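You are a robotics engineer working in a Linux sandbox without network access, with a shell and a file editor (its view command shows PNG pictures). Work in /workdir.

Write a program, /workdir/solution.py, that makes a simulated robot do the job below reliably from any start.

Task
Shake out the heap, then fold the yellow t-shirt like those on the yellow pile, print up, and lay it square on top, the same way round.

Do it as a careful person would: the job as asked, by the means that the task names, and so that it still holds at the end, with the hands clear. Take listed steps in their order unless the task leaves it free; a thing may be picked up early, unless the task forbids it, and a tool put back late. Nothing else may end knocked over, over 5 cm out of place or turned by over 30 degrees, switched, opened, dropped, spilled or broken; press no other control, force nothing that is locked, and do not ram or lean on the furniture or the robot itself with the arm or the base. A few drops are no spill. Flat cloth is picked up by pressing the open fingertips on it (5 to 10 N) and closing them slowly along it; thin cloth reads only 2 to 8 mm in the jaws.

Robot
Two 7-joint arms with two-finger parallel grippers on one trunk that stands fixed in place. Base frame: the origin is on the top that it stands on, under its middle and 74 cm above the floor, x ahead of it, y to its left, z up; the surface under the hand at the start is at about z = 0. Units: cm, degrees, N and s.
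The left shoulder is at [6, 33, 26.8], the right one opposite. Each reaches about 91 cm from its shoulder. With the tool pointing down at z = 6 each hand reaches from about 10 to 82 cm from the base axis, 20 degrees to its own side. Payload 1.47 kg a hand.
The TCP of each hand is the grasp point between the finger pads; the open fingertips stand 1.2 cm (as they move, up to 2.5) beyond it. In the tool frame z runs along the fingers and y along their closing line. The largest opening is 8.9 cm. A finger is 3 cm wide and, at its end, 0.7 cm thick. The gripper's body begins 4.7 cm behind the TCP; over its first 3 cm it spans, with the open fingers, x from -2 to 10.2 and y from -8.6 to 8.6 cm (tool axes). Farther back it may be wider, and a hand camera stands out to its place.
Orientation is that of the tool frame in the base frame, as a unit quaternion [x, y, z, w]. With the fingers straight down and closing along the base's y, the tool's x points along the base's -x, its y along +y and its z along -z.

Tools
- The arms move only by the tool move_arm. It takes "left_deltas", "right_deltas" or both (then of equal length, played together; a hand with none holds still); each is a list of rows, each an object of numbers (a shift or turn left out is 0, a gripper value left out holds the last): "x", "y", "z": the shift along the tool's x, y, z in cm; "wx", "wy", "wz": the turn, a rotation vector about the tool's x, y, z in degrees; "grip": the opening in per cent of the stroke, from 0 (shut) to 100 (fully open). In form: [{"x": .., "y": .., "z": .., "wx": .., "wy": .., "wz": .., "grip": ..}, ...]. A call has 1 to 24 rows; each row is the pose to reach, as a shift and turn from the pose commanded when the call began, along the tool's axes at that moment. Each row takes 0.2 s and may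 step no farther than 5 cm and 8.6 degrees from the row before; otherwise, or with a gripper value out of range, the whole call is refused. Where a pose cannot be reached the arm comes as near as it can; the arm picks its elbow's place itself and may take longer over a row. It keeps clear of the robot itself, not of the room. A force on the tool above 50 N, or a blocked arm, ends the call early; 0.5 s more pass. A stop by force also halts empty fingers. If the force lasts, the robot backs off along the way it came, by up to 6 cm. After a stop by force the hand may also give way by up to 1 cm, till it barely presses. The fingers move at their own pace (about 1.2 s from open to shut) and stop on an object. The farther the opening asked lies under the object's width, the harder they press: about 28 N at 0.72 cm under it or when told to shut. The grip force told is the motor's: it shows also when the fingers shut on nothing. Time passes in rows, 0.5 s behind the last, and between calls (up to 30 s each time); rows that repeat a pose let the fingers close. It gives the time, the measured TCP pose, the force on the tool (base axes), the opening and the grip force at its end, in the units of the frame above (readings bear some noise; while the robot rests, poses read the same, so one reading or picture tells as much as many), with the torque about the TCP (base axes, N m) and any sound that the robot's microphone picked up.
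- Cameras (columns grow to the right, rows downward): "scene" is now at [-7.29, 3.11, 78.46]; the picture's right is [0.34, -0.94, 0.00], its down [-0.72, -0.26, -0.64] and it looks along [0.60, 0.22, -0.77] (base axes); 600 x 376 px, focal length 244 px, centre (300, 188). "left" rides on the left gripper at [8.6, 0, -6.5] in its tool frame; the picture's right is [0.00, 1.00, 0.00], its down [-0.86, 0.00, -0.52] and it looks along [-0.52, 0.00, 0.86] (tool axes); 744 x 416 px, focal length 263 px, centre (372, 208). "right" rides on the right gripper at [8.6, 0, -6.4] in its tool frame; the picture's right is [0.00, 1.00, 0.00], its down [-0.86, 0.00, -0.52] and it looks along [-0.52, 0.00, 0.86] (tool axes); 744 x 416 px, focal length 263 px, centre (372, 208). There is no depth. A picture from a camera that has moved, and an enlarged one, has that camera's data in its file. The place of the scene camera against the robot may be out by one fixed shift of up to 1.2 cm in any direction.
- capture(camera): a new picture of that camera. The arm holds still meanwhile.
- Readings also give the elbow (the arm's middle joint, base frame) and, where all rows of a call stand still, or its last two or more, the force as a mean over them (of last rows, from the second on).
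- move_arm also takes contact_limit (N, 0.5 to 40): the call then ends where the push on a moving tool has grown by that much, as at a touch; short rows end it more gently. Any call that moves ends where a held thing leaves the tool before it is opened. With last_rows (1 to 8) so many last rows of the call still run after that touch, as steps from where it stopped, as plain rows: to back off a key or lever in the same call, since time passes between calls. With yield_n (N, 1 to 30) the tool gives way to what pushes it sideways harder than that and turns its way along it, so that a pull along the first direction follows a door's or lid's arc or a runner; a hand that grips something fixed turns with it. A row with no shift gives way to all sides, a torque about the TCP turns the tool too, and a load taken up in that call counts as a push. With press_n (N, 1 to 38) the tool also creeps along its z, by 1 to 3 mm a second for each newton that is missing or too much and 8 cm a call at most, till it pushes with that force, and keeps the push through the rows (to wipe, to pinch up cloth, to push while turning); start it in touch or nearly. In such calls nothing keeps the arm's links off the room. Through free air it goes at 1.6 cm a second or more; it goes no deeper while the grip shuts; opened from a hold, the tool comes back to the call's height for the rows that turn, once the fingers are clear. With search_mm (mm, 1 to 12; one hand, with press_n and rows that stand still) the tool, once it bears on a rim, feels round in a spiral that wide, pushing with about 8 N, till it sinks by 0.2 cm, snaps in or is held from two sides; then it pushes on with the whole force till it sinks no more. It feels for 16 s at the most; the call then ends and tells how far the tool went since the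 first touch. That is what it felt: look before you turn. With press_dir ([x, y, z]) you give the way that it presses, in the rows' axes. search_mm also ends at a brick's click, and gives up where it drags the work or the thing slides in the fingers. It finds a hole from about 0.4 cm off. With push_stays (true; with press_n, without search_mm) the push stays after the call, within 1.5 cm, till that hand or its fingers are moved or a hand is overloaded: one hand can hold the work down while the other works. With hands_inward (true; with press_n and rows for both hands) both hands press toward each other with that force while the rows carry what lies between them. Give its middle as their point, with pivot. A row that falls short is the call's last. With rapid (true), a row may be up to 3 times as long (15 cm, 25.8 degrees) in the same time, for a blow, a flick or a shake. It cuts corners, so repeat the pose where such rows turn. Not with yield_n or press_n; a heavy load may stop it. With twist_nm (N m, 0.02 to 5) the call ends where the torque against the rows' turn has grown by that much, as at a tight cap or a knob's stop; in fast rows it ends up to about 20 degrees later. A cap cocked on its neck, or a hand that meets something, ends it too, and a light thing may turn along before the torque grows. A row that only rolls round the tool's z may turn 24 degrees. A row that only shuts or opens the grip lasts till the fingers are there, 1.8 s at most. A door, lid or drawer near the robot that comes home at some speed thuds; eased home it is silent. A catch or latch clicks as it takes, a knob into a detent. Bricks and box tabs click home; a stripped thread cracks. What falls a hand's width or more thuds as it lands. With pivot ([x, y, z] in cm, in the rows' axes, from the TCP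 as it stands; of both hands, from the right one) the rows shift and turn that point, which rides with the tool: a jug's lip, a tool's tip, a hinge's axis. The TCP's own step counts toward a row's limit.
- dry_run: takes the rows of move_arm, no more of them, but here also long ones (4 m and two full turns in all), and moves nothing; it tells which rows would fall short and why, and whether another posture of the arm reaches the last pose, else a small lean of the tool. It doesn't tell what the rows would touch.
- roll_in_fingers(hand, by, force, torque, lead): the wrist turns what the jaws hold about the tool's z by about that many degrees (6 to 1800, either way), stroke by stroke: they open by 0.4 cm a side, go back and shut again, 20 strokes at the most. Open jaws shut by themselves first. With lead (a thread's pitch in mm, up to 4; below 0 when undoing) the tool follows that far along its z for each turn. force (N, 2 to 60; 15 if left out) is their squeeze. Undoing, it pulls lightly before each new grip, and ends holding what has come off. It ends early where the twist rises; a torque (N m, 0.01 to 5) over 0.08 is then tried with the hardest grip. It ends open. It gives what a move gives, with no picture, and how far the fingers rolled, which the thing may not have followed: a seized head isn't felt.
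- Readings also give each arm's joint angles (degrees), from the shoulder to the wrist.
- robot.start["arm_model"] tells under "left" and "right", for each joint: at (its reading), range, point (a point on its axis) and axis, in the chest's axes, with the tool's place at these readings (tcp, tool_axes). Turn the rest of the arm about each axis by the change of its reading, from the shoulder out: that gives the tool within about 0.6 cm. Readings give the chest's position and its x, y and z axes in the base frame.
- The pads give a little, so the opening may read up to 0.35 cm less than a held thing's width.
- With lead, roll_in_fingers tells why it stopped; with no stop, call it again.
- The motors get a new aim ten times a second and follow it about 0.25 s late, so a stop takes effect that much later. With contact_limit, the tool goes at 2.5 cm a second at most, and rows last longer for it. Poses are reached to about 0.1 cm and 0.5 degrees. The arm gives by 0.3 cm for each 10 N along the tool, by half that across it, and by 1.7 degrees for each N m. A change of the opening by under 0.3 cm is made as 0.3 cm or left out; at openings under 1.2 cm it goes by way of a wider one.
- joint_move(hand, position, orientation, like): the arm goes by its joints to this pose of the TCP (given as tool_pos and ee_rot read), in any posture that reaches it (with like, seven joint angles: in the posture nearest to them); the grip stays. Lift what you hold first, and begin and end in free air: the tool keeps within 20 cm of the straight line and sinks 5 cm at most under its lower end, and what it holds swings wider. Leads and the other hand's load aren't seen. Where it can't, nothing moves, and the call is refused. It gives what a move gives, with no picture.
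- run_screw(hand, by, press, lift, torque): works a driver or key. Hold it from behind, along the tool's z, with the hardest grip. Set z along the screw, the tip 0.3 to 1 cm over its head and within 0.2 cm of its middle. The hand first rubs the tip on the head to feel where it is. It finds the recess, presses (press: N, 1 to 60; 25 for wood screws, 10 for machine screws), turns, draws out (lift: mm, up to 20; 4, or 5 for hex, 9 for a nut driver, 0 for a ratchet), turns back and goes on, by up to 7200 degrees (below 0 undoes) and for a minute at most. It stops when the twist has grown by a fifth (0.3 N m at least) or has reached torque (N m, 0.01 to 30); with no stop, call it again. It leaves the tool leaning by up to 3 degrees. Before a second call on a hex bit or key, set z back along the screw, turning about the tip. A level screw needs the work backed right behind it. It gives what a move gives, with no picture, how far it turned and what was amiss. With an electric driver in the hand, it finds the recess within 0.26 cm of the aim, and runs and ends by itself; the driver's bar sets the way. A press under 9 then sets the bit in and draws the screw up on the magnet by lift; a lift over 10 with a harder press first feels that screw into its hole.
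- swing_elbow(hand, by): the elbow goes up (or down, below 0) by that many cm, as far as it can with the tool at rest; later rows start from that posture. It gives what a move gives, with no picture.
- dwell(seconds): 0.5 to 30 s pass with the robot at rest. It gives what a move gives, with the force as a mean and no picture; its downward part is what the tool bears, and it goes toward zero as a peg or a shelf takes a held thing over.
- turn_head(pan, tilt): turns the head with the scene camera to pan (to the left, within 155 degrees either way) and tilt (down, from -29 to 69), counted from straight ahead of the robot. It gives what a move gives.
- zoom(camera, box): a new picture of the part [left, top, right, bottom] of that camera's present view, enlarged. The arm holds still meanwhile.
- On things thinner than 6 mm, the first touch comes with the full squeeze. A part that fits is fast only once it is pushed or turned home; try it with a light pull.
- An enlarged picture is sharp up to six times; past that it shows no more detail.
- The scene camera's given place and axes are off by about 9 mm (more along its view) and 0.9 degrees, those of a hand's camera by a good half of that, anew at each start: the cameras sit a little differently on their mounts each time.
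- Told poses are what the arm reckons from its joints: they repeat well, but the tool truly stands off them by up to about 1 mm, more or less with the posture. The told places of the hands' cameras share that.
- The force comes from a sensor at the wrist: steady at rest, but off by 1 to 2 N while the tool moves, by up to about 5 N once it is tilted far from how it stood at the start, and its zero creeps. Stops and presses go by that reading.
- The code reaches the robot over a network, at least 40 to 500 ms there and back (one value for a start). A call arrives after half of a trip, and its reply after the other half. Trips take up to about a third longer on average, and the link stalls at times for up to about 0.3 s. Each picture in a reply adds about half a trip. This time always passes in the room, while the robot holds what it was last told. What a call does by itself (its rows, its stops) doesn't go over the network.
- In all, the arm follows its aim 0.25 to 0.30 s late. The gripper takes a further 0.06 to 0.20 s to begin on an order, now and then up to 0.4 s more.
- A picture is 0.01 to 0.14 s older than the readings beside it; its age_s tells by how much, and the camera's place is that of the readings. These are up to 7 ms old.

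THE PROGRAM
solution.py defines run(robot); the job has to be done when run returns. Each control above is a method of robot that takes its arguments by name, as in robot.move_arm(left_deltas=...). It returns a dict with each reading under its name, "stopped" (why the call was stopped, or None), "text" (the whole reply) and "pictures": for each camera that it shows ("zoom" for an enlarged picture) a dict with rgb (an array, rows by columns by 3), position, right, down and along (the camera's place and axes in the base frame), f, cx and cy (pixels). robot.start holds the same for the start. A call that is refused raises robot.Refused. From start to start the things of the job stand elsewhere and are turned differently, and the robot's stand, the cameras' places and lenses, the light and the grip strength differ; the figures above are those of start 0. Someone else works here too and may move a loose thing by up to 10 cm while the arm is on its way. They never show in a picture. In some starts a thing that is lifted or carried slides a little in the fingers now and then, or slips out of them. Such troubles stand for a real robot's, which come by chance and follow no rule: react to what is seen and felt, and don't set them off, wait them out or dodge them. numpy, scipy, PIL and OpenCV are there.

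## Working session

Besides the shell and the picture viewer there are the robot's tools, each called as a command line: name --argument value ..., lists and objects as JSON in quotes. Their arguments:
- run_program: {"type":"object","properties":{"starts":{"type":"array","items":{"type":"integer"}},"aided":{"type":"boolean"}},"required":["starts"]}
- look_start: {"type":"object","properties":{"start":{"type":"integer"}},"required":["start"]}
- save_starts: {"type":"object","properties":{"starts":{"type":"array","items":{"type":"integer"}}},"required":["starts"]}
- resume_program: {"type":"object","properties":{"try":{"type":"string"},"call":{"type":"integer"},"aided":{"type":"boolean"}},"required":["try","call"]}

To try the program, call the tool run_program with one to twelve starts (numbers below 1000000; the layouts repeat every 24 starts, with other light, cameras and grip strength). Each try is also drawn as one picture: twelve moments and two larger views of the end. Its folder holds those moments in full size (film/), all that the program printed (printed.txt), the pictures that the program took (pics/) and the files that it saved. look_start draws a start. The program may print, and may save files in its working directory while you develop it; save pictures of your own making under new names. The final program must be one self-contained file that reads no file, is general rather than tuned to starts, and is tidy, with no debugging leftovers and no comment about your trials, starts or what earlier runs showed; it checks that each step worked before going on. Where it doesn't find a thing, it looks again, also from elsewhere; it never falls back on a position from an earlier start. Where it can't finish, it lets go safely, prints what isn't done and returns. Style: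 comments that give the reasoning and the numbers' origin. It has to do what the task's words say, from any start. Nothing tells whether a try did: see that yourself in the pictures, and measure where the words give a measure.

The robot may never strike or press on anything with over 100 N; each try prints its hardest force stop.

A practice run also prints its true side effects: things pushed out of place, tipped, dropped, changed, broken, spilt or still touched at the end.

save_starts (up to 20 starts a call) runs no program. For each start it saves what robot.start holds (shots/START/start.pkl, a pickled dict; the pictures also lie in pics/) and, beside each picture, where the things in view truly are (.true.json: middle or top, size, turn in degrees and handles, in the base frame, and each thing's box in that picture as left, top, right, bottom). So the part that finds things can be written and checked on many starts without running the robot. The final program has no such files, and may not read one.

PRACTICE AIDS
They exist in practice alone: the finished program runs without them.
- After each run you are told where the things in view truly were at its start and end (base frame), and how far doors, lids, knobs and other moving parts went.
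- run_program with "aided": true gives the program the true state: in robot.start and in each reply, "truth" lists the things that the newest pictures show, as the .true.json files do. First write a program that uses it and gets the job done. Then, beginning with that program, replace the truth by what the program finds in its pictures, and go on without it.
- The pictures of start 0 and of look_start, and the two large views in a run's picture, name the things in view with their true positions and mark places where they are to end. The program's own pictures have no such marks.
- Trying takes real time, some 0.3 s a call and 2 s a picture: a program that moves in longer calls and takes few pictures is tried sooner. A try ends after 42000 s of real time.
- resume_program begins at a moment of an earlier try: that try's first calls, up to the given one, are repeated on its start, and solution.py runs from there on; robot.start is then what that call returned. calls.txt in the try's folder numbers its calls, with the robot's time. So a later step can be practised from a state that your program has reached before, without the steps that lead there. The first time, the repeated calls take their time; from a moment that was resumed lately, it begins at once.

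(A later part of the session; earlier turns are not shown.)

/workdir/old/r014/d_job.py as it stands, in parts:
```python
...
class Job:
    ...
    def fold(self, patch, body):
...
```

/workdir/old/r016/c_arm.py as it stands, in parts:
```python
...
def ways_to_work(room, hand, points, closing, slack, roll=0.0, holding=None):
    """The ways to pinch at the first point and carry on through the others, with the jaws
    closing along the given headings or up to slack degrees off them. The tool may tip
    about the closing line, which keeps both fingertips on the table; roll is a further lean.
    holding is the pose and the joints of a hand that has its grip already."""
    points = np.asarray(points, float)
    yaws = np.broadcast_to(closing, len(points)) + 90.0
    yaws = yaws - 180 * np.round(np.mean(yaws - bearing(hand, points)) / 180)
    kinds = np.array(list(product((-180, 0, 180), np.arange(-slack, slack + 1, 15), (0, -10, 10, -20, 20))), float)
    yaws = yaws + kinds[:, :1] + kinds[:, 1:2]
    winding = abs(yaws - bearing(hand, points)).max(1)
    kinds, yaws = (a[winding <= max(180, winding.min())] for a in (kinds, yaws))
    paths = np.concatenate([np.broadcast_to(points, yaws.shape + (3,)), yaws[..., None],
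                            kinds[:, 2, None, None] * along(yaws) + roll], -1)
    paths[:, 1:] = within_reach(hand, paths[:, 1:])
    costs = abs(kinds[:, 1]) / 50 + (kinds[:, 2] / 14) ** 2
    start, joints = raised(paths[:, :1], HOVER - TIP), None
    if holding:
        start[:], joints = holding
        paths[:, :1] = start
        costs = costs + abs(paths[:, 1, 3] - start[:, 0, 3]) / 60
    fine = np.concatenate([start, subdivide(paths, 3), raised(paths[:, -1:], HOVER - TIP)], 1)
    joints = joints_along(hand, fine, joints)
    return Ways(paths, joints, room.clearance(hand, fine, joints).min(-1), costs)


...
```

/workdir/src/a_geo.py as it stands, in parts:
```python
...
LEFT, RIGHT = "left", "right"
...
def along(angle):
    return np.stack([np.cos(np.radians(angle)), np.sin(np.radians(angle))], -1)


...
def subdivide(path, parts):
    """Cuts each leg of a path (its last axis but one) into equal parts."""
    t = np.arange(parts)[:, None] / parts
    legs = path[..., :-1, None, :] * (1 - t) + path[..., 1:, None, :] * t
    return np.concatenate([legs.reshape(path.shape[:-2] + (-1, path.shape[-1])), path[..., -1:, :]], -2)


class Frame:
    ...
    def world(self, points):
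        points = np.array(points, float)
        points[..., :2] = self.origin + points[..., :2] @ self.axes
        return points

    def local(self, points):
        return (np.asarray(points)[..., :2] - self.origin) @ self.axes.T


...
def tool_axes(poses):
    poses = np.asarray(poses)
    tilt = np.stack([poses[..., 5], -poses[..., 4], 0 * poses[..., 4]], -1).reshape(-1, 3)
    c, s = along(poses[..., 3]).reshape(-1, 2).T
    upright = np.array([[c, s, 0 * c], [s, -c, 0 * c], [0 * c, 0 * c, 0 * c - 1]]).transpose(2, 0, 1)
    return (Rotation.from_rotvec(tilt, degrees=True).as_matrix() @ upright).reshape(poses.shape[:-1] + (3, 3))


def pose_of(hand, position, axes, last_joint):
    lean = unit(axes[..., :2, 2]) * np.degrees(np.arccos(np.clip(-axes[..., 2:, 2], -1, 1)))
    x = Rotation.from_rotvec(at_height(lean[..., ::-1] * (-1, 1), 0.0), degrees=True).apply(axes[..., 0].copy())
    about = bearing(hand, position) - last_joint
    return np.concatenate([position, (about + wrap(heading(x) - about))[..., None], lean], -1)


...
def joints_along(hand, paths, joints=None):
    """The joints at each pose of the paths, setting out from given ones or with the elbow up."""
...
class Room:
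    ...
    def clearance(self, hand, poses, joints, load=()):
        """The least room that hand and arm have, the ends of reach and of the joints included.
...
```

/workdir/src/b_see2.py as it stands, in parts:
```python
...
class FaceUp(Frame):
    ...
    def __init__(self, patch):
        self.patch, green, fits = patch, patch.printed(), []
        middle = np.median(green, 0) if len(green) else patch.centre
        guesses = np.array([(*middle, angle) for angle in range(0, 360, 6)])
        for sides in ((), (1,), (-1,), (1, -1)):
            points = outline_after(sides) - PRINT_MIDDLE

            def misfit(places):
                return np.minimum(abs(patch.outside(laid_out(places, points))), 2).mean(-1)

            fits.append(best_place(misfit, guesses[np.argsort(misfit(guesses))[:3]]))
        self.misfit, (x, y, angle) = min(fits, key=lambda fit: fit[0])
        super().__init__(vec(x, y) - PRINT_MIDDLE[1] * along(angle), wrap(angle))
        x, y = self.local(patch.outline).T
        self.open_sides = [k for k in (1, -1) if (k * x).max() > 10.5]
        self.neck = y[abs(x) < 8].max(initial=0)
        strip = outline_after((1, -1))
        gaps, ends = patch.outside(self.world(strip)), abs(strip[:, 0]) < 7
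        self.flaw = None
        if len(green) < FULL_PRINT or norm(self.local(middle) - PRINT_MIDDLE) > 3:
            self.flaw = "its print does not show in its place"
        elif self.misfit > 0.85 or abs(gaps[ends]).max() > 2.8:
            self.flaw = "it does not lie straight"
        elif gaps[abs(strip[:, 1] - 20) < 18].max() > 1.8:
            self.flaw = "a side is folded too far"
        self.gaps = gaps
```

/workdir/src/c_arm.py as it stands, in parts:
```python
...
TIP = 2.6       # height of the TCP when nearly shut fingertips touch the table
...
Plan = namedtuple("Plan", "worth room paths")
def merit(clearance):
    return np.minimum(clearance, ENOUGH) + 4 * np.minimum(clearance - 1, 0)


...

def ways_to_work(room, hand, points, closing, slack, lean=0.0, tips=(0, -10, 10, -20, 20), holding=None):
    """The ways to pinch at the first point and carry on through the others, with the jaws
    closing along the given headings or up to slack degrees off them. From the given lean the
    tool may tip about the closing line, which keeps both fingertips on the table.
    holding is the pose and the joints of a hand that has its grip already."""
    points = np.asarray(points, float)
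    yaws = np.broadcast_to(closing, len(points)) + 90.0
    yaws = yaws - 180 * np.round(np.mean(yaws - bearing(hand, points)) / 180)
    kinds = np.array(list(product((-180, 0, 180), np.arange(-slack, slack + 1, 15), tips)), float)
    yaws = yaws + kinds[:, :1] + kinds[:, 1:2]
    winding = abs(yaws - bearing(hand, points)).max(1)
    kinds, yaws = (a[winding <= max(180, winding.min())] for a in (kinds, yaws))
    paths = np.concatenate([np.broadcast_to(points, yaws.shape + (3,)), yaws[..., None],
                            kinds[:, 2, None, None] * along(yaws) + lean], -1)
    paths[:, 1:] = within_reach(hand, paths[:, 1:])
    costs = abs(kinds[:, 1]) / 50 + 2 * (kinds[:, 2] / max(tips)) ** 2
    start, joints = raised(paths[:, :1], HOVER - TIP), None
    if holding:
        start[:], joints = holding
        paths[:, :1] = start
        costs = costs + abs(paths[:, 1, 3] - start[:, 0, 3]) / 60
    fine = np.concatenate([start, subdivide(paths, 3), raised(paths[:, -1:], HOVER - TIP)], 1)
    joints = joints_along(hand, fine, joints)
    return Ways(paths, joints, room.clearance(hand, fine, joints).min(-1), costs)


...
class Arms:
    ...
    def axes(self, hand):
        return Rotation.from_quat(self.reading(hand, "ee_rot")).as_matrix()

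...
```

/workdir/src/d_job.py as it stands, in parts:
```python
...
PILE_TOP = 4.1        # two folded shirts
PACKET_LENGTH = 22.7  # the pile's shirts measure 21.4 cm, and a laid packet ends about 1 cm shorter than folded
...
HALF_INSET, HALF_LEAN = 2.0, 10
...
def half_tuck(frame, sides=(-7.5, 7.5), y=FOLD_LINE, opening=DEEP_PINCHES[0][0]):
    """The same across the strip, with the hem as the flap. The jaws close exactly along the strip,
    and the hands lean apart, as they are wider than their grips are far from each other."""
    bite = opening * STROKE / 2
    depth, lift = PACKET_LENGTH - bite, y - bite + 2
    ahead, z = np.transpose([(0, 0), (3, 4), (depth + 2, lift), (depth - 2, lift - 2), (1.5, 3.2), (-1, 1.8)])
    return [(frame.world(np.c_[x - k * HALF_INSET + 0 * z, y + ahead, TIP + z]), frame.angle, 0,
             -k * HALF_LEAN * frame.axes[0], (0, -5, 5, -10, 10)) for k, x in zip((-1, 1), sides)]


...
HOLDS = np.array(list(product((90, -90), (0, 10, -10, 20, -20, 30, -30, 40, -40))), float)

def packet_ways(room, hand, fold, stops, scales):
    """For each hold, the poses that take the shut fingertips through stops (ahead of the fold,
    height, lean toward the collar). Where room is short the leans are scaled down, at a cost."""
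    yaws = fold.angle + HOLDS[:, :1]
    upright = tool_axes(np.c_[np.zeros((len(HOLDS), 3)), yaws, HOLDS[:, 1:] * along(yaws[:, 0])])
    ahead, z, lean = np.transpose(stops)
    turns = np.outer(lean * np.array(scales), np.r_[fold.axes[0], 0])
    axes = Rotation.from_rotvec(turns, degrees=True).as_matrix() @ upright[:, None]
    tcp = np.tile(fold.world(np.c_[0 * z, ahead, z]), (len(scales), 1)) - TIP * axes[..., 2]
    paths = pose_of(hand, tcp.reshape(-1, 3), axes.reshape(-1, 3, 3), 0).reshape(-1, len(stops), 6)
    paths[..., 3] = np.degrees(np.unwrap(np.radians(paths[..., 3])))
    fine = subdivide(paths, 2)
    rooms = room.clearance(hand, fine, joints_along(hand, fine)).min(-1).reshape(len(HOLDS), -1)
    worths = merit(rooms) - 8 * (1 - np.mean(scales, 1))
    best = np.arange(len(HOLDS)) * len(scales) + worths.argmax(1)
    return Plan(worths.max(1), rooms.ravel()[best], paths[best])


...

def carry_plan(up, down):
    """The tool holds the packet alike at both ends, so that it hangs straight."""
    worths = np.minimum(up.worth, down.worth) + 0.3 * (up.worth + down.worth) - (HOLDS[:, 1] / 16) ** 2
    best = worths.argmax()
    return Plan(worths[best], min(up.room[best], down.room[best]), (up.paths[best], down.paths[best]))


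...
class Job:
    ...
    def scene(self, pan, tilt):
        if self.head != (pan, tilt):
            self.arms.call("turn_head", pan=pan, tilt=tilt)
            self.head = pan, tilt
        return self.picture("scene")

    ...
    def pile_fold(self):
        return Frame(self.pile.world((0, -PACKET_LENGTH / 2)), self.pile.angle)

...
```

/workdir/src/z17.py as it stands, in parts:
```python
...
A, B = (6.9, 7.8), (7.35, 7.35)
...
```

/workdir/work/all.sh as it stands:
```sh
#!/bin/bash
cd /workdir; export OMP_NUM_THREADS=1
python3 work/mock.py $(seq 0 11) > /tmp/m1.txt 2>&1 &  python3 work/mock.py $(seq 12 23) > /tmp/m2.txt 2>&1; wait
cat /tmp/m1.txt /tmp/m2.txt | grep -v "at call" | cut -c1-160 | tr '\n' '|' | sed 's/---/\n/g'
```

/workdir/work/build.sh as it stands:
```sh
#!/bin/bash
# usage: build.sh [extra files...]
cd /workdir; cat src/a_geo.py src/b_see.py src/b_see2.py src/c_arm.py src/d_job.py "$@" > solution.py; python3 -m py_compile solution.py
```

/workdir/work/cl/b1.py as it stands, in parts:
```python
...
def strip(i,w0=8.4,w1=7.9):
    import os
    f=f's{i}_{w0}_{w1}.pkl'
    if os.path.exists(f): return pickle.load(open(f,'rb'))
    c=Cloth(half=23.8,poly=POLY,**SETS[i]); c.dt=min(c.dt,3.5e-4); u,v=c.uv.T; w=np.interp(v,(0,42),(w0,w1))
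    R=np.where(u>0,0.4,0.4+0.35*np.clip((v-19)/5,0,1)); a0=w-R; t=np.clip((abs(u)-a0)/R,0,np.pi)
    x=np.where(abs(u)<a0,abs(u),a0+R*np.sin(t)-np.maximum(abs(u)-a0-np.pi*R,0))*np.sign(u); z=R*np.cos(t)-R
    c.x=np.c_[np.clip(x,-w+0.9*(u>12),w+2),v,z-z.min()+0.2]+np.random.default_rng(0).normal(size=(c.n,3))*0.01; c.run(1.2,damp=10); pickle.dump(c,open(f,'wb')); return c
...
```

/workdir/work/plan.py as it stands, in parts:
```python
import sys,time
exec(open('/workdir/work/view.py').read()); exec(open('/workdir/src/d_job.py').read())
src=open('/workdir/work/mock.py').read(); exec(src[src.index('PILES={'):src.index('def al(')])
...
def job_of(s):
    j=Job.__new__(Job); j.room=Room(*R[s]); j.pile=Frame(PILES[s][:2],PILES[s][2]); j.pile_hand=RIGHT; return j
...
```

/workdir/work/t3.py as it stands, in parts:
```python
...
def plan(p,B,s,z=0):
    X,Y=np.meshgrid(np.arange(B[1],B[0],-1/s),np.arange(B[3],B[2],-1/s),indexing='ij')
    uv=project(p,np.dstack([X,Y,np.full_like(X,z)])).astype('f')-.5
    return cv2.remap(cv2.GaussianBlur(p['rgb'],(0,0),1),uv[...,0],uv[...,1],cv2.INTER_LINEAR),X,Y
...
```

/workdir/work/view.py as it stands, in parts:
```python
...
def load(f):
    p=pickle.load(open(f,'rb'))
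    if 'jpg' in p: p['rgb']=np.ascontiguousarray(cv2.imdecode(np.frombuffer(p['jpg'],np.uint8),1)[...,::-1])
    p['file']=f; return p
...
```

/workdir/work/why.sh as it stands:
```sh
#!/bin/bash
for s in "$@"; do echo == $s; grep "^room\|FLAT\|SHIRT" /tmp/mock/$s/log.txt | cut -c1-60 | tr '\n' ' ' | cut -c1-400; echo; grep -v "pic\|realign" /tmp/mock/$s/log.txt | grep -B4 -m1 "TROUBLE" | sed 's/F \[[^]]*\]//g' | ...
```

```bash
cd /workdir; python3 - <<'EOF'
p='src/b_see2.py'; s=open(p).read()
s=s.replace("abs(strip[:, 0]) < 7","abs(strip[:, 0]) < 6")
open(p,'w').write(s)
p='src/c_arm.py'; s=open(p).read()
s=s.replace("slack, lean=0.0, tips=(0, -10, 10, -20, 20), holding=None):","slack, lean=0.0, strict=False, holding=None):")
s=s.replace("""    tool may tip about the closing line, which keeps both fingertips on the table.
""","""    tool may tip about the closing line, which keeps both fingertips on the table.
    A strict work tips half as far, and uses its slack only where there is no room without.
""")
s=s.replace("np.arange(-slack, slack + 1, 15), tips)), float)","np.arange(-slack, slack + 1, 15), (0, -10, 10, -20, 20))), float)")
s=s.replace("kinds[:, 2, None, None] * along(yaws) + lean], -1)","kinds[:, 2, None, None] / (1 + strict) * along(yaws) + lean], -1)")
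s=s.replace("costs = abs(kinds[:, 1]) / 50 + 2 * (kinds[:, 2] / max(tips)) ** 2","costs = abs(kinds[:, 1]) / (3 if strict else 50) + (kinds[:, 2] / 14) ** 2")
open(p,'w').write(s)
p='src/d_job.py'; s=open(p).read()
s=s.replace("""frame.angle, 0,
             -k * HALF_LEAN * frame.axes[0], (0, -5, 5, -10, 10))""","""frame.angle, 15,
             -k * HALF_LEAN * frame.axes[0], True)""")
open(p,'w').write(s)
EOF
work/build.sh src/y_log.py src/z17.py; export OMP_NUM_THREADS=1; (python3 work/mock.py 2 > /tmp/m1.txt 2>&1 & python3 work/mock.py 6 > /tmp/m2.txt 2>&1; wait); cat /tmp/m1.txt /tmp/m2.txt; grep -A24 -m1 ">> fold_across" /tmp/mock/2/log.txt | grep -v pic | sed 's/F \[[^]]*\]//g;s/j \[[^]]*\]//g' | cut -c1-250; cat work/plan.py
```

```text
--- 2
trying again: the pinch has not taken all of the packet's layers
failed: RuntimeError('out of time')
heap sleeves hem side w18.8x22.2/3.6 w18.8x22.2/5.0 laid-0.8 smoothed-0.5 again-0.5
   clock 469 cpu 44 swings 21 dev 14.9 worst (-1.1, 'left by_hem-spre 301')
--- 6
failed: RuntimeError('out of time')
heap sleeves hem side w18.8x22.2/4.1 laid0.8 smoothed0.3 again0.4
   clock 470 cpu 53 swings 55 dev 12.7 worst (0.5, 'right by_sleeves-spre 76')
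>> fold_across
>> joint_plan
<< joint_plan 2.1 2 cpu 3.0
[124 t=176.1 r=27] join {'like': [29, -4, 0, 144, 23, 34, 104]} L 0 [41.1, 10.3, 12.0, 93.0, 0.8, -15.0] w 2.67  el 0 c 7.9  
[125 t=178.7 r=27] join {'like': [38, 6, 0, 132, 21, 35, 109]} R 0 [41.7, -0.9, 12.0, -87.0, -0.8, 15.0] w 2.67  el 0 c 7.6  
   realign [41.1, 10.3] [0.0, -0.2] 1.0
   realign [41.7, -0.9] [0.0, 0.2] 1.0
[128 t=180.4 r=27] move  L 4 [41.1, 10.3, 3.6, 92.9, 0.7, -14.9] w 5.79  el 0 c 5.9  R 4 [41.7, -0.9, 3.6, -87.1, -0.7, 14.9] w 5.79  el 0 c 6.6  
[129 t=182.8 r=27] move {'press_n': 7} L 3 [41.1, 10.3, 2.7, 92.9, 0.7, -14.9] w 5.79  el 0 c 4.2  R 3 [41.7, -0.9, 2.7, -87.1, -0.7, 14.9] w 5.79  el 0 c 4.3  
[130 t=185.8 r=27] move {'press_n': 7} L 6 [41.1, 10.3, 2.6, 92.9, 0.7, -14.9] w 0.4  el 0 c 5.5  R 6 [41.7, -0.9, 2.6, -87.1, -0.7, 14.9] w 0.4  el 0 c 6.2  
[131 t=188.8 r=27] move {'press_n': 4} L 6 [41.1, 10.2, 2.2, 92.9, 0.7, -14.9] w 5.79  el 0 c 5.3  R 6 [41.7, -0.8, 2.2, -87.1, -0.7, 14.9] w 5.79  el 0 c 6.0  
[132 t=190.0 r=27] move  L 3 [41.1, 10.3, 3.6, 93.0, 0.8, -15.0] w 7.56  el 0 c 5.9  R 3 [41.7, -0.9, 3.6, -87.0, -0.8, 15.0] w 7.56  el 0 c 6.7  
[133 t=192.4 r=27] move {'press_n': 10} L 3 [41.1, 10.3, 2.7, 93.0, 0.8, -15.0] w 7.56  el 0 c 4.5  R 3 [41.7, -0.9, 2.7, -87.0, -0.8, 15.0] w 7.56  el 0 c 4.4  
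[134 t=195.4 r=27] move {'press_n': 10} L 6 [41.1, 10.3, 2.6, 93.0, 0.8, -15.0] w 0.8  el 0 c 5.5  R 6 [41.7, -0.9, 2.6, -87.0, -0.8, 15.0] w 0.8  el 0 c 6.2  
[135 t=197.6 r=27] move  L 8 [62.0, 11.4, 21.8, 93.0, 0.9, -14.9] w 0.8  el 0 c 4.5  R 8 [62.6, 0.2, 21.8, -87.0, -0.9, 14.9] w 0.8  el 0 c 3.7  
[140 t=200.7 r=28] move  L 10 [40.1, 10.2, 4.4, 92.9, 0.7, -14.9] w 0.8  el 0 c 6.2  R 10 [40.7, -1.0, 4.4, -87.1, -0.7, 14.9] w 0.8  el 0 c 6.7  
[141 t=202.7 r=28] move  L 7 [40.1, 10.2, 13.4, 92.9, 0.7, -14.9] w 2.67  el 0 c 7.8  R 7 [40.7, -1.0, 13.4, -87.1, -0.7, 14.9] w 2.67  el 0 c 7.8  
>> joint_plan
<< joint_plan 7.0 1 cpu 0.2
import sys,time
exec(open('/workdir/work/view.py').read()); exec(open('/workdir/src/d_job.py').read())
src=open('/workdir/work/mock.py').read(); exec(src[src.index('PILES={'):src.index('def al(')])
if not os.path.exists('work/rooms24.pkl'):
    R={}
    for s in range(24):
        m=find_room(list(pickle.load(open(f'shots/{s}/start.pkl','rb'))['pictures'].values())); R[s]=(m.angle,m.low,m.high)
    pickle.dump(R,open('work/rooms24.pkl','wb'))
R=pickle.load(open('work/rooms24.pkl','rb'))
def job_of(s):
    j=Job.__new__(Job); j.room=Room(*R[s]); j.pile=Frame(PILES[s][:2],PILES[s][2]); j.pile_hand=RIGHT; return j
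def parts(room,hand,poses,joints):
    balls,(places,frames)=balls_of(hand,joints),links(hand,joints)
    tcp=places[...,6,:]+HAND_LENGTH*frames[...,6,:,2]
    own=np.where(LINK==6,post_gap(balls,SHOULDER[hand],6,33),99)-RADII
    mast=np.minimum(post_gap(balls,vec(0,0),2.5,90),post_gap(balls,vec(3,0),4.5,10))-RADII
    wall=room.gaps(balls)-RADII
    stops=np.minimum(joints-JOINT_RANGE[0],JOINT_RANGE[1]-joints)
    return f'own {own.min():.1f}(b{own.argmin()}) mast {mast.min():.1f} wall {wall.min():.1f}(b{wall.argmin()}) stop {stops.min():.0f}(j{stops.argmin()+1}) j6 {joints[5]:.0f} miss {norm(tcp-poses[:3]):.1f} q {np.round(joints).astype(int).tolist()}'
class FakeArms(Arms):
    def __init__(s,room): s.room=room; s.q={h:elbow_up(h,s.rest_pose(h)) for h in HANDS}
    def joints(s,h): return s.q[h]
def places(s,j):
    f=f'/tmp/places{s}.pkl'
    if not os.path.exists(f):
        P=j.pile.world(lattice(np.arange(-9,10,3),np.arange(-11,12,3)).reshape(-1,2))
        pickle.dump([(w,fr.origin,fr.angle) for w,fr in Layout(j.room,np.r_[P,[PINK.get(s,(-2,-62))]]).flat_places()],open(f,'wb'))
    return [(w,Frame(o,a)) for w,o,a in pickle.load(open(f,'rb'))]
```

```bash
cd /workdir; timeout 570 work/all.sh
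```

```text
 0|failed: RuntimeError('out of time')|heap sleeves hem hem side side w18.8x22.2/3.4 laid0.6 smoothed0.5 again-1.0|   clock 483 cpu 46 swings 22 dev 10.6 worst (-0.1, 'right shake_out 222')|
 1|failed: RuntimeError('out of time')|heap sleeves hem hem w18.8x22.2/3.3 laid0.2 smoothed-1.1 again-0.3|   clock 481 cpu 46 swings 41 dev 13.7 worst (0.7, 'right by_sleeves-spre 300')|
 2|trying again: the pinch has not taken all of the packet's layers|failed: RuntimeError('out of time')|heap sleeves hem side w18.8x22.2/3.6 w18.8x22.2/5.0 laid-0.8 smoothed-0.5 again-0.5|   clock 469 cpu 40 swings 21 dev 14.9 worst (-1.1, 'left by_hem-spre 301')|
 3|trying again: the pinch has not taken all of the packet's layers|failed: RuntimeError('out of time')|heap sleeves hem side side across stack w18.8x22.2/4.7 laid-0.8 smoothed-0.1 again0.1 w18.8x22.2/3.2|   clock 516 cpu 54 swings 48 dev 13.6 worst (0.5, 'right jm 167')|
 4|trying again: the pinch has not taken all of the packet's layers|failed: RuntimeError('out of time')|heap sleeves w18.8x22.2/3.5 w18.8x22.2/3.9 laid0.3 smoothed0.3 again-0.2|   clock 478 cpu 43 swings 59 dev 10.9 worst (0.5, 'left by_hem-spre 106')|
 5|trying again: the pinch has not taken all of the packet's layers|failed: RuntimeError('out of time')|heap sleeves hem side side w18.8x22.2/3.2 w18.8x22.2/3.8 laid-0.1 smoothed-0.3 again0.0|   clock 489 cpu 37 swings 26 dev 11.2 worst (1.3, 'left by_hem-spre 89')|
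 6|failed: RuntimeError('out of time')|heap sleeves hem side w18.8x22.2/4.1 laid0.8 smoothed0.3 again0.4|   clock 470 cpu 49 swings 55 dev 12.7 worst (0.5, 'right by_sleeves-spre 76')|
 7|failed: RuntimeError('out of time')|heap sleeves hem w18.8x22.2/4.6 laid0.2 smoothed-0.9 again-0.6|   clock 483 cpu 35 swings 48 dev 9.5 worst (1.0, 'left jm 67')|
 8|trying again: there is no room for the arms there|trying again: there is no room for the arms there|trying again: there is no room for the arms there|trying again: there is no room for the arms there|trying again: there is no room for the arms there|trying again: there is no room for the arms there|failed: RuntimeError('out of time')|heap w18.8x22.2/3.1 w18.8x22.2/3.5 w18.8x22.2/4.1 w18.8x22.2/4.9 w18.8x22.2/3.1 w18.8x22.2/4.0|   clock 540 cpu 56 swings 49 dev 11.8 worst (-0.3, 'right by_sleeves-spre 83')|
 9|trying again: the pinch has not taken all of the packet's layers|failed: RuntimeError('out of time')|heap sleeves hem hem w18.8x22.2/4.1 w18.8x22.2/4.7 laid-0.7 smoothed0.6 again-0.3|   clock 489 cpu 55 swings 62 dev 10.5 worst (-0.3, 'right by_sleeves-spre 301')|
 10|failed: RuntimeError('out of time')|heap sleeves hem hem w18.8x22.2/4.6 laid-0.1 smoothed0.1 again-0.4|   clock 476 cpu 45 swings 75 dev 12.6 worst (-0.8, 'left by_sleeves-spre 281')|
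 11|failed: RuntimeError('out of time')|heap sleeves hem hem w18.8x22.2/4.7 laid0.8 smoothed0.6 again-0.2|   clock 484 cpu 38 swings 15 dev 13.8 worst (0.0, 'left by_sleeves-take 290')|
 12|trying again: the pinch has not taken all of the packet's layers|failed: RuntimeError('out of time')|heap sleeves w18.8x22.2/3.1 w18.8x22.2/3.5 laid0.7 smoothed-0.2 again0.7|   clock 472 cpu 48 swings 56 dev 11.8 worst (-1.0, 'right by_sleeves-spre 77')|
 13|trying again: there is no room for the arms there|heap sleeves hem hem side side across stack laid w18.8x22.2/3.2 laid0.7 smoothed-1.0 again0.4|   clock 479 cpu 50 swings 45 dev 8.0 worst (-1.1, 'right by_hem-spre 88')|
 14|failed: RuntimeError('out of time')|heap sleeves hem w18.8x22.2/3.1 laid0.0 smoothed0.6 again0.0|   clock 472 cpu 42 swings 46 dev 11.8 worst (0.8, 'right by_hem-spre 325')|
 15|failed: RuntimeError('out of time')|heap sleeves hem side w18.8x22.2/4.2 laid0.7 smoothed0.1 again0.8|   clock 483 cpu 44 swings 59 dev 13.2 worst (0.2, 'left by_sleeves-take 288')|
 16|trying again: the pinch has not taken all of the packet's layers|failed: RuntimeError('out of time')|heap sleeves hem hem w18.8x22.2/4.2 w18.8x22.2/3.1 laid0.8 smoothed-1.0 again0.5|   clock 484 cpu 51 swings 40 dev 5.7 worst (-0.3, 'left by_hem-take 86')|
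 17|failed: RuntimeError('out of time')|heap sleeves hem w18.8x22.2/4.1 laid0.2 smoothed-0.8 again-0.8|   clock 491 cpu 38 swings 46 dev 10.1 worst (0.1, 'left by_hem-take 100')|
 18|failed: RuntimeError('out of time')|heap sleeves hem w18.8x22.2/3.9 laid0.2 smoothed-0.7 again0.1|   clock 473 cpu 39 swings 15 dev 7.5 worst (1.1, 'left jm 283')|
 19|heap sleeves hem side side across stack laid w18.8x22.2/4.7 laid0.2 smoothed-0.5 again-0.6 w18.8x22.2/4.8 laid0.3 smoothed0.8 again-0.6|   clock 530 cpu 38 swings 19 dev 9.1 worst (1.7, 'left by_hem-spre 86')|
 20|trying again: the pinch has not taken all of the packet's layers|failed: RuntimeError('out of time')|heap sleeves hem side side across stack w18.8x22.2/4.6 laid0.4 smoothed0.3 again-0.8 w18.8x22.2/3.5|   clock 501 cpu 41 swings 40 dev 10.7 worst (0.2, 'right by_sleeves-spre 260')|
 21|failed: RuntimeError('out of time')|heap sleeves hem w18.8x22.2/4.5 laid-0.1 smoothed0.2 again-1.0|   clock 471 cpu 45 swings 62 dev 13.6 worst (0.8, 'right jm 283')|
 22|trying again: the pinch has not taken all of the packet's layers|heap sleeves hem side side across stack laid w18.8x22.2/4.1 w18.8x22.2/4.1 laid-0.8 smoothed-0.8 again0.7 w18.8x22.2/3.2 laid-0.3 smoothed-0.9|   clock 540 cpu 44 swings 30 dev 7.9 worst (-0.4, 'right carry 165')|
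 23|failed: RuntimeError('out of time')|heap sleeves hem hem w18.8x22.2/3.4 laid-0.9 smoothed-1.0 again-1.0|   clock 468 cpu 31 swings 33 dev 13.0 worst (-0.1, 'right shake_out-trai-take 38')|
```

```bash
cd /workdir; work/why.sh 8 13; grep "^room\|^places" /tmp/mock/8/log.txt | cut -c1-900; grep -v "pic\|realign" /tmp/mock/8/log.txt | grep -B14 -m1 "TROUBLE" | sed 's/F \[[^]]*\]//g' | cut -c1-230
```

```text
== 8
room -44.5 [-25.0, -58.0] [55.0, 62.0] 

[181 t=269.3 r=28] move {'rapid': True} R 7 [54.1, 13.5, 32.2, 40.0, 10.8, 10.4] w 2.67  el 1 c 4.2 j [37, 28, 11, 69, -6, 68, 7] 
<< measure_packet [49.2, 9.7] 0.0 18.8 22.2 1.004 print [0.2, -3.7] widths [18.7, 18.9, 18.7, 18.6, 18.6, 18.6] top 3.1 cpu 0.1
>> carry
   need -2.5
<< TROUBLE carry there is no room for the arms there
  line 1923, in run   line 1773, in work   line 1869, in step 
== 13
room 0.0 [-22.0, -74.0] [58.0, 46.0] 

[106 t=147.2 r=25] move  L 1 [17.8, 4.9, 56.8, -45.0, 0.0, -0.0] w 0.4  el 5 c 3.9 j [20, -18, 31, 71, 11, 124, 10] R 1 [47.2, 4.9, 56.8, 59.9, 21.7, 20.6] w 0.4  el 0 c 3.7 j [26, 4, 17, 66, -1, 79, -16] 
[107 t=148.0 r=25] move  L 1 [17.0, 4.9, 56.8, -45.2, 0.0, -0.0] w 0.4  el 5 c 3.4 j [20, -18, 31, 72, 11, 124, 11] R 1 [48.0, 4.9, 56.8, 59.9, 21.8, 20.7] w 0.4  el 0 c 3.4 j [26, 6, 17, 65, -1, 80, -17] 
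[108 t=149.4 r=25] move {'rapid': True} L 4 [17.2, -18.7, 46.8, -45.1, 2.4, -9.7] w 0.4  el 3 c 0.8 j [32, 12, 56, 70, -12, 93, 40] R 4 [47.8, -18.7, 46.8, 59.8, -0.0, 0.0] w 0.4  el 0 c 3.5 j [13, -1, 6, 78, 0, 103, -41] 
   need -0.7
<< TROUBLE spread there is no room for the arms there

room -44.5 [-25.0, -58.0] [55.0, 62.0]
places [(-10.4, -180, [36.0, 10.0]), (-10.4, -165, [36.0, 11.0]), (-11.8, -150, [37.0, 9.0]), (-13.8, -135, [40.0, -0.0]), (-10.7, -120, [40.0, 2.0]), (-10.2, -105, [38.0, 6.0]), (-10.7, -90, [37.0, 6.0]), (-10.3, -75, [33.0, 2.0]), (-12.4, -60, [34.0, 4.0]), (-12.1, -45, [38.0, 12.0]), (-12.1, -30, [37.0, 9.0]), (-10.0, -15, [38.0, 9.0]), (-9.9, 0, [38.0, 10.0]), (-10.0, 15, [38.0, 8.0]), (-10.9, 30, [39.0, 2.0]), (-13.3, 45, [38.0, -1.0]), (-15.3, 60, [36.0, 4.0]), (-17.1, 75, [39.0, 5.0]), (-12.6, 90, [37.0, 6.0]), (-15.1, 105, [33.0, 8.0]), (-10.6, 120, [36.0, 7.0]), (-12.6, 135, [42.0, 10.0]), (-12.2, 150, [37.0, 4.0]), (-12.1, 165, [36.0, 9.0])]
[171 t=254.6 r=27] move {'press_n': 10} L 3 [38.2, 15.2, 2.7, 89.7, -0.1, -15.0] w 7.56  el 1 c 4.5 j [27, 3, 0, 153, 39, 22, 81] R 3 [38.2, 4.2, 2.7, -90.3, 0.1, 15.0] w 7.56  el 0 c 4.5 j [45, 18, 3, 133, 28, 20, 113] 
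[172 t=257.6 r=27] move {'press_n': 10} L 6 [38.2, 15.2, 2.6, 89.7, -0.1, -15.0] w 0.8  el 0 c 5.8 j [27, 5, 0, 153, 41, 20, 78] R 6 [38.2, 4.2, 2.6, -90.3, 0.1, 15.0] w 0.8  el 0 c 5.1 j [45, 20, 4, 133, 28, 18, 112] 
[173 t=259.8 r=28] move  L 8 [59.2, 15.1, 22.0, 89.6, -0.1, -14.9] w 0.8  el 0 c 7.8 j [20, 15, -8, 101, 19, 62, 94] R 8 [59.1, 4.0, 22.0, -90.4, 0.1, 14.9] w 0.8  el 0 c 3.7 j [35, 29, -6, 81, 18, 63, 114] 
[178 t=262.9 r=28] move  L 10 [37.2, 15.2, 4.4, 89.7, -0.1, -15.0] w 0.8  el 0 c 6.5 j [28, 0, -1, 155, 37, 23, 83] R 10 [37.2, 4.2, 4.4, -90.3, 0.1, 15.0] w 0.8  el 0 c 5.6 j [46, 16, 3, 134, 27, 20, 114] 
[179 t=264.9 r=28] move  L 7 [37.2, 15.2, 13.4, 89.7, -0.1, -15.0] w 2.67  el 0 c 7.6 j [24, -17, 0, 153, 22, 40, 97] R 7 [37.2, 4.2, 13.4, -90.3, 0.1, 15.0] w 2.67  el 0 c 7.7 j [48, 4, 0, 133, 18, 34, 123] 
>> joint_plan
<< joint_plan 5.5 1 cpu 0.3
[180 t=267.3 r=28] join {'like': [0, -50, 0, 141, 0, 89, 0]} L 0 [29.0, 33.0, 32.0, 0.0, 0.0, 0.0] w 2.67  el 0 c 7.9 j [0, -50, 0, 141, 0, 89, 0] 
>> measure_packet
>> look_down
[181 t=269.3 r=28] move {'rapid': True} R 7 [54.1, 13.5, 32.2, 40.0, 10.8, 10.4] w 2.67  el 1 c 4.2 j [37, 28, 11, 69, -6, 68, 7] 
<< measure_packet [49.2, 9.7] 0.0 18.8 22.2 1.004 print [0.2, -3.7] widths [18.7, 18.9, 18.7, 18.6, 18.6, 18.6] top 3.1 cpu 0.1
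>> carry
   need -2.5
<< TROUBLE carry there is no room for the arms there
```

```bash
cd /workdir; python3 - <<'EOF'
p='src/d_job.py'; s=open(p).read()
a=s.index("def packet_ways"); b=s.index("def carry_plan")
s=s[:a]+'''def packet_ways(room, hand, fold, options, costs):
    """For each hold, the best of some options to take the shut fingertips through a list of
    stops (ahead of the fold, height, lean toward the collar)."""
    yaws = fold.angle + HOLDS[:, :1]
    upright = tool_axes(np.c_[np.zeros((len(HOLDS), 3)), yaws, HOLDS[:, 1:] * along(yaws[:, 0])])
    ahead, z, lean = np.reshape(options, (-1, 3)).T
    axes = Rotation.from_rotvec(np.outer(lean, np.r_[fold.axes[0], 0]), degrees=True).as_matrix() @ upright[:, None]
    tcp = fold.world(np.c_[0 * z, ahead, z]) - TIP * axes[..., 2]
    paths = pose_of(hand, tcp.reshape(-1, 3), axes.reshape(-1, 3, 3), 0).reshape(-1, len(options[0]), 6)
    paths[..., 3] = np.degrees(np.unwrap(np.radians(paths[..., 3])))
    fine = subdivide(paths, 2)
    rooms = room.clearance(hand, fine, joints_along(hand, fine)).min(-1).reshape(len(HOLDS), -1)
    worths = merit(rooms) - costs
    best = np.arange(len(HOLDS)) * len(options) + worths.argmax(1)
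    return Plan(worths.max(1), rooms.ravel()[best], paths[best])


BITES = ((60, 3.8), (75, 4.8))  # opening, and how much of the packet it takes; the second after a poor first
LAY_LEAN, OVERHANG = 50, 2.0


def lifting_ways(room, hand, fold, bite=BITES[0][1]):
    """The packet is stood up on its collar end. At the grip the tool leans by 8 degrees,
    so that one finger stands on the packet and the other on the table."""
    depth = PACKET_LENGTH - bite
    stops = [(bite, 0.5, 8), (bite + 0.3, 3, 8), (bite + 1.5, 6, 8), (bite + 0.2 * depth, 0.55 * depth, 4),
             (bite + 0.55 * depth, 0.95 * depth, 0), (bite + 0.7 * depth, PILE_TOP + depth + 4, 0)]
    return packet_ways(room, hand, fold, [stops], 0)


def laying_ways(room, hand, fold, bite=BITES[0][1]):
    """The collar end is set down a little too far, and drawn into its place as the fold comes
    down. Where room is short, the lean and that distance give way."""
    end, depth, options, costs = bite - 0.5, PACKET_LENGTH - bite, [], []
    for lean, kept, overhang in product((0, 15, 30, 45, 55), (1, 0.3), sorted({0, 2, 4, OVERHANG})):
        back, last = end + depth + overhang - 2.5 * np.sin(np.radians(lean)), kept * min(lean, 45)
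        stops = [(12, depth + 4, 0), (back, depth + 3, lean), (back, depth - 0.5, lean),
                 (end + 0.5 * depth - 0.5, 0.7 * depth - 1, (lean + last) / 2), (end + 2.5, 3.8, last), (end, 1.4, last),
                 (end - 4, 3.5, last)]
        options.append(np.array(stops) + (0, PILE_TOP, 0))
        costs.append((abs(lean - LAY_LEAN) + abs(last - min(LAY_LEAN, 45))) / 14 + abs(overhang - OVERHANG) / 2)
    return packet_ways(room, hand, fold, options, np.array(costs))


'''+s[b:]
open(p,'w').write(s)
EOF
cat > work/t52.py <<'EOF'
exec(open('/workdir/work/plan.py').read())
for s in range(24):
    j=job_of(s); out=[]
    for LAY_LEAN,OVERHANG in ((0,2),(0,7),(30,7),(55,2),(55,7)):
        t=time.time(); f=j.pile_fold(); d=laying_ways(j.room,RIGHT,f); k=np.argmax(d.worth*1.3-(HOLDS[:,1]/16)**2); P=d.paths[k]; A=tool_axes(P)
        tip=P[:,:3]+TIP*A[:,:,2]; ln=np.degrees(np.arctan2(A[:,:2,2]@f.axes[1],-A[:,2,2]))
        out.append(f'{d.room[k]:4.1f} t{HOLDS[k,1]:3.0f} l{ln[2]:3.0f}/{ln[5]:3.0f} o{f.local(tip[2])[1]-22.2+2.5*np.sin(np.radians(ln[2])):2.0f}')
    print(f'{s:2d}',' | '.join(out),round(time.time()-t,1))
EOF
python3 work/t52.py
```

```text
 0  3.1 t 30 l  0/  0 o 2 |  3.1 t 30 l  0/  0 o 7 |  2.3 t-40 l 30/ 30 o 7 |  2.3 t-40 l 55/ 45 o 2 |  2.3 t-40 l 55/ 45 o 7 0.1
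 1  2.9 t  0 l  0/  0 o 2 |  2.1 t  0 l  0/  0 o 7 |  3.5 t 10 l 30/ 30 o 7 |  4.6 t  0 l 55/ 45 o 2 |  3.5 t  0 l 55/ 45 o 7 0.1
 2  3.2 t 10 l  0/  0 o 2 |  3.2 t 10 l  0/  0 o 7 |  1.2 t-10 l 30/ 30 o 7 |  1.5 t-10 l 55/ 45 o 2 |  1.5 t-10 l 55/ 45 o 7 0.1
 3  3.0 t  0 l 15/  5 o 2 |  3.0 t  0 l 30/  9 o 7 |  3.0 t  0 l 30/ 30 o 7 |  4.7 t-10 l 55/ 45 o 2 |  4.6 t-10 l 55/ 45 o 7 0.1
 4  2.1 t 20 l  0/  0 o 2 |  1.0 t 20 l  0/  0 o 7 |  2.6 t-10 l 30/ 30 o 7 |  3.6 t 10 l 55/ 45 o 2 |  3.6 t 10 l 55/ 45 o 7 0.1
 5  3.6 t  0 l  0/  0 o 2 |  3.6 t  0 l  0/  0 o 7 |  3.8 t 10 l 30/ 30 o 7 |  3.2 t 10 l 55/ 45 o 2 |  3.2 t 10 l 55/ 45 o 7 0.1
 6  2.8 t  0 l  0/  0 o 2 |  2.1 t  0 l  0/  0 o 7 |  3.3 t 10 l 30/ 30 o 7 |  4.3 t  0 l 55/ 45 o 2 |  3.2 t  0 l 55/ 45 o 7 0.1
 7  3.7 t-10 l -0/ -0 o 2 |  3.7 t-10 l -0/ -0 o 7 |  3.6 t-10 l 30/ 30 o 7 |  3.6 t-10 l 55/ 45 o 2 |  3.6 t-10 l 55/ 45 o 7 0.1
 8  2.9 t  0 l 30/  9 o 2 |  2.9 t  0 l 30/  9 o 7 |  2.3 t  0 l 30/ 30 o 7 |  1.5 t  0 l 55/ 45 o 2 |  1.5 t  0 l 55/ 45 o 7 0.1
 9  2.2 t 10 l  0/  0 o 2 |  1.2 t 10 l  0/  0 o 7 |  2.6 t  0 l 30/ 30 o 7 |  4.7 t  0 l 55/ 45 o 2 |  3.7 t  0 l 55/ 45 o 7 0.1
10  1.9 t 20 l  0/  0 o 2 |  1.1 t-20 l  0/  0 o 7 |  2.6 t 10 l 30/ 30 o 7 |  3.2 t 10 l 55/ 45 o 2 |  3.2 t 10 l 55/ 45 o 7 0.1
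11  3.1 t 10 l -0/ -0 o 2 |  3.1 t 10 l -0/ -0 o 7 |  3.3 t-20 l 30/ 30 o 7 |  2.8 t-20 l 55/ 45 o 2 |  2.8 t-20 l 55/ 45 o 7 0.1
12  3.2 t  0 l 15/  5 o 2 |  3.1 t  0 l 30/  9 o 7 |  3.1 t  0 l 30/ 30 o 7 |  4.4 t  0 l 55/ 45 o 2 |  4.4 t  0 l 55/ 45 o 7 0.1
13  3.0 t-10 l  0/  0 o 2 |  3.0 t-10 l  0/  0 o 7 |  2.1 t-10 l 30/ 30 o 7 |  2.7 t-10 l 55/ 45 o 2 |  2.7 t-10 l 55/ 45 o 7 0.1
14  2.2 t 10 l  0/  0 o 2 |  1.0 t 10 l  0/  0 o 7 |  3.0 t  0 l 30/ 30 o 7 |  4.9 t  0 l 55/ 45 o 2 |  4.0 t  0 l 55/ 45 o 7 0.1
15  2.5 t 10 l  0/  0 o 2 |  1.0 t 10 l  0/  0 o 7 |  1.9 t  0 l 30/ 30 o 7 |  2.8 t  0 l 55/ 45 o 2 |  2.5 t-10 l 55/ 45 o 7 0.1
16  4.2 t-10 l  0/  0 o 2 |  3.8 t-10 l  0/  0 o 7 |  3.0 t  0 l 30/ 30 o 7 |  3.4 t  0 l 55/ 45 o 2 |  3.0 t  0 l 55/ 45 o 7 0.1
17  2.9 t  0 l  0/  0 o 2 |  2.5 t  0 l  0/  0 o 7 |  2.6 t  0 l 30/ 30 o 7 |  3.3 t  0 l 55/ 45 o 2 |  3.3 t  0 l 55/ 45 o 7 0.1
18  3.5 t  0 l  0/  0 o 2 |  3.3 t  0 l  0/  0 o 7 |  4.2 t  0 l 30/ 30 o 7 |  4.6 t  0 l 55/ 45 o 2 |  4.7 t  0 l 55/ 45 o 7 0.1
19  5.5 t  0 l  0/  0 o 2 |  5.5 t  0 l  0/  0 o 7 |  4.8 t  0 l 30/ 30 o 7 |  4.5 t  0 l 55/ 45 o 2 |  4.5 t  0 l 55/ 45 o 7 0.1
20  3.2 t  0 l  0/  0 o 2 |  3.1 t  0 l  0/  0 o 7 |  2.1 t  0 l 30/ 30 o 7 |  2.5 t  0 l 55/ 45 o 2 |  2.6 t  0 l 55/ 45 o 7 0.1
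21  2.6 t 10 l  0/  0 o 2 |  1.7 t 10 l  0/  0 o 7 |  2.8 t 10 l 30/ 30 o 7 |  4.6 t  0 l 55/ 45 o 2 |  3.4 t  0 l 55/ 45 o 7 0.1
22  3.1 t  0 l  0/  0 o 2 |  3.1 t  0 l  0/  0 o 7 |  2.8 t 10 l 30/  9 o 7 |  1.1 t-20 l 55/ 45 o 2 |  1.2 t-20 l 55/ 45 o 7 0.1
23  2.2 t  0 l  0/  0 o 2 |  2.3 t  0 l 15/  5 o 7 |  3.5 t  0 l 30/ 30 o 7 |  3.9 t  0 l 55/ 45 o 2 |  3.8 t  0 l 55/ 45 o 7 0.1
```

```bash
cd /workdir; work/build.sh src/y_log.py src/z17.py; export OMP_NUM_THREADS=1; (python3 work/mock.py 8 18 10 > /tmp/m1.txt 2>&1 & python3 work/mock.py 7 21 13 > /tmp/m2.txt 2>&1; wait); cat /tmp/m1.txt /tmp/m2.txt | cut -c1-200; python3 - <<'EOF'
import json,glob
for s in (0,24,1,25,2,26):
    for f in glob.glob(f'/workdir/shots/{s}/pics/*scene.true.json'):
        t=json.load(open(f)); t=t if isinstance(t,list) else list(t.values())[0]
        print(s,[(x['name'],x.get('centre')) for x in t if x['name']=='yellow t-shirt'])
EOF
grep -A30 -m1 ">> carry" /tmp/mock/21/log.txt | grep -v pic | sed 's/F \[[^]]*\]//g;s/j \[[^]]*\]//g' | cut -c1-170
```

```text
--- 8
failed: RuntimeError('out of time')
heap sleeves hem w18.8x22.2/4.6 laid0.5 smoothed0.5 again-0.7
   clock 477 cpu 44 swings 51 dev 12.4 worst (-0.3, 'right by_sleeves-spre 83')
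--- 18
failed: RuntimeError('out of time')
heap sleeves hem hem w18.8x22.2/3.9 laid-0.8 smoothed0.4 again0.2
   clock 485 cpu 40 swings 28 dev 12.4 worst (0.5, 'left jm 286')
--- 10
failed: RuntimeError('out of time')
heap sleeves hem hem w18.8x22.2/4.6 laid0.8 smoothed-0.6 again0.6
   clock 477 cpu 49 swings 60 dev 12.6 worst (-1.0, 'left by_hem-spre 311')
--- 7
failed: RuntimeError('out of time')
heap sleeves hem w18.8x22.2/4.6 laid-0.6 smoothed-0.2 again-0.6
   clock 469 cpu 37 swings 40 dev 10.3 worst (1.0, 'left jm 67')
--- 21
failed: RuntimeError('out of time')
heap sleeves hem w18.8x22.2/4.5 laid-0.1 smoothed0.2 again-1.0
   clock 470 cpu 41 swings 62 dev 13.6 worst (0.8, 'right jm 283')
--- 13
trying again: there is no room for the arms there
heap sleeves hem hem side side across stack laid w18.8x22.2/3.2 laid0.7 smoothed-1.0 again-0.6
   clock 483 cpu 48 swings 50 dev 8.0 worst (-1.1, 'right by_hem-spre 88')
>> carry
[156 t=225.7 r=26] move {'rapid': True} R 3 [33.8, 6.5, 12.8, -14.2, 7.6, -10.2] w 2.67  el 0 c 7.8  
   realign [33.9, 6.5] [0.0, -0.2] 1.0
[158 t=227.2 r=26] move  R 4 [33.9, 6.3, 4.1, -14.2, 7.6, -10.2] w 5.34  el 1 c 8.0  
[159 t=229.6 r=26] move {'press_n': 7, 'press_dir': [-0.1715833678452745, -0.1388660476524878, 0.9753334653790214]} R 3 [33.9, 6.3, 4.0, -14.2, 7.6, -10.2] w 5.34  el 1 c
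[160 t=232.6 r=26] move {'press_n': 7, 'press_dir': [-0.1715833678452745, -0.1388660476524878, 0.9753334653790214]} R 6 [33.2, 3.7, 3.5, -14.2, 7.6, -10.2] w 0.8  el 1 c 
[161 t=235.0 r=26] move  R 9 [29.7, -9.4, 29.6, -15.0, 9.6, -2.7] w 0.8  el 0 c 7.7  
>> joint_plan
<< joint_plan 3.1 3 cpu 1.2
[165 t=236.8 r=28] join {'like': [91, -45, 2, 116, -10, 109, 93]} R 0 [9.1, -12.6, 45.6, -4.5, 10.6, 0.3] w 0.8  el 1 c 3.8  
[166 t=238.5 r=28] join {'like': [141, -37, 11, 116, -3, 104, 110]} R 0 [-16.1, -20.6, 42.3, 39.2, 8.3, 6.6] w 0.8  el 4 c 6.9  
[167 t=239.9 r=28] join {'like': [156, -24, 39, 122, 9, 85, 146]} R 0 [-26.7, -45.0, 29.6, 44.0, 7.2, 7.0] w 0.8  el 0 c 5.3  
[168 t=241.5 r=28] move  R 5 [-16.5, -55.5, 28.2, 46.6, 28.1, -14.2] w 0.8  el 1 c 2.9  
[170 t=242.9 r=28] turn {'pan': -100.0, 'tilt': 58} 
[173 t=246.5 r=28] move  R 14 [-33.6, -37.8, 7.7, 46.6, 28.2, -14.1] w 0.8  el 0 c 6.1  
[174 t=248.9 r=28] move  R 9 [-37.1, -34.2, 17.2, 46.6, 28.2, -14.1] w 3.2  el 0 c 6.8  
>> look_down
[175 t=250.3 r=28] move {'rapid': True} R 4 [-27.8, -38.4, 34.8, 100.0, 0.0, 0.0] w 3.2  el 0 c 4.8  
RESULT laid corners [[1.0, 1.0], [1.9, 2.0], [3.0, 3.0], [4.0, 1.0]] own [[1.0, 1.0], [1.9, 2.0], [3.0, 3.0], [4.0, 1.0]] neck [0.0, 0.0] top 4.0 pile err [-0.0, -0.0] -0
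>> smooth
>> joint_plan
<< joint_plan 4.0 1 cpu 0.2
[177 t=251.7 r=28] join {'like': [156, -38, 52, 150, 34, 60, 49]} R 0 [-22.0, -49.2, 15.7, 133.9, 0.0, -0.0] w 3.2  el 0 c 4.0  Traceback (most recent call last):
  File "<stdin>", line 5, in <module>
TypeError: 'float' object is not iterable
```

```bash
cd /workdir; sed -i 's|(HOLDS\[:, 1\] / 16) \*\* 2|(HOLDS[:, 1] / 12) ** 2|' src/d_job.py; grep -n "HOLDS\[:, 1\] /" src/d_job.py; sed -i 's|/16)\*\*2|/12)**2|' work/t52.py; python3 work/t52.py | sed -n '1p;3p;5p;11p;12p;23p'; for s in 0 24 1 25; do python3 -c "
import json,glob,re
t=open(glob.glob('/workdir/shots/$s/pics/*scene.true.json')[0]).read(); t=re.sub(r'\s+','',t); i=t.index('\"yellowt-shirt'); print($s,t[i:i+90])"; done; work/build.sh src/y_log.py src/z17.py; python3 work/mock.py 0 | cut -c1-200
```

```text
93:    worths = np.minimum(up.worth, down.worth) + 0.3 * (up.worth + down.worth) - (HOLDS[:, 1] / 12) ** 2
 0  1.2 t 20 l  0/  0 o 2 |  1.2 t 20 l  0/  0 o 7 |  1.6 t 30 l 30/  9 o 7 |  1.0 t-30 l 55/ 13 o 2 |  2.3 t-40 l 55/ 45 o 7 0.1
 2  3.2 t 10 l  0/  0 o 2 |  3.2 t 10 l  0/  0 o 7 |  1.2 t-10 l 30/ 30 o 7 |  1.5 t-10 l 55/ 45 o 2 |  1.5 t-10 l 55/ 45 o 7 0.1
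 4  2.4 t-10 l 15/  5 o 2 |  2.6 t-10 l 30/  9 o 7 |  2.6 t-10 l 30/ 30 o 7 |  3.6 t 10 l 55/ 45 o 2 |  3.6 t 10 l 55/ 45 o 7 0.1
10  2.1 t 10 l 15/  4 o 2 |  2.6 t 10 l 30/  9 o 7 |  2.6 t 10 l 30/ 30 o 7 |  3.2 t 10 l 55/ 45 o 2 |  3.2 t 10 l 55/ 45 o 7 0.1
11  3.1 t 10 l -0/ -0 o 2 |  3.1 t 10 l -0/ -0 o 7 |  3.3 t-20 l 30/ 30 o 7 |  2.8 t-20 l 55/ 45 o 2 |  2.8 t-20 l 55/ 45 o 7 0.1
22  3.1 t  0 l  0/  0 o 2 |  3.1 t  0 l  0/  0 o 7 |  2.8 t 10 l 30/  9 o 7 |  1.1 t-20 l 55/ 45 o 2 |  1.2 t-20 l 55/ 45 o 7 0.1
0 "yellowt-shirt","centre":[51.2,29.5,2.2],"corners":[[41.3,37.8,0.5],[41.8,23.3,1.5],[55.5,
24 "yellowt-shirt","centre":[51.2,29.5,2.2],"corners":[[41.3,37.8,0.5],[41.8,23.3,1.5],[55.5,
1 "yellowt-shirt","centre":[43.6,-3.6,2.2],"corners":[[46.2,9.0,0.5],[33.8,1.7,1.5],[38.2,-1
25 "yellowt-shirt","centre":[43.6,-3.6,2.2],"corners":[[46.2,9.0,0.5],[33.8,1.7,1.5],[38.2,-1
--- 0
failed: RuntimeError('out of time')
heap sleeves hem hem side w18.8x22.2/3.4 laid0.6 smoothed0.5 again-1.0
   clock 480 cpu 37 swings 15 dev 10.6 worst (0.7, 'right carry 163')
```

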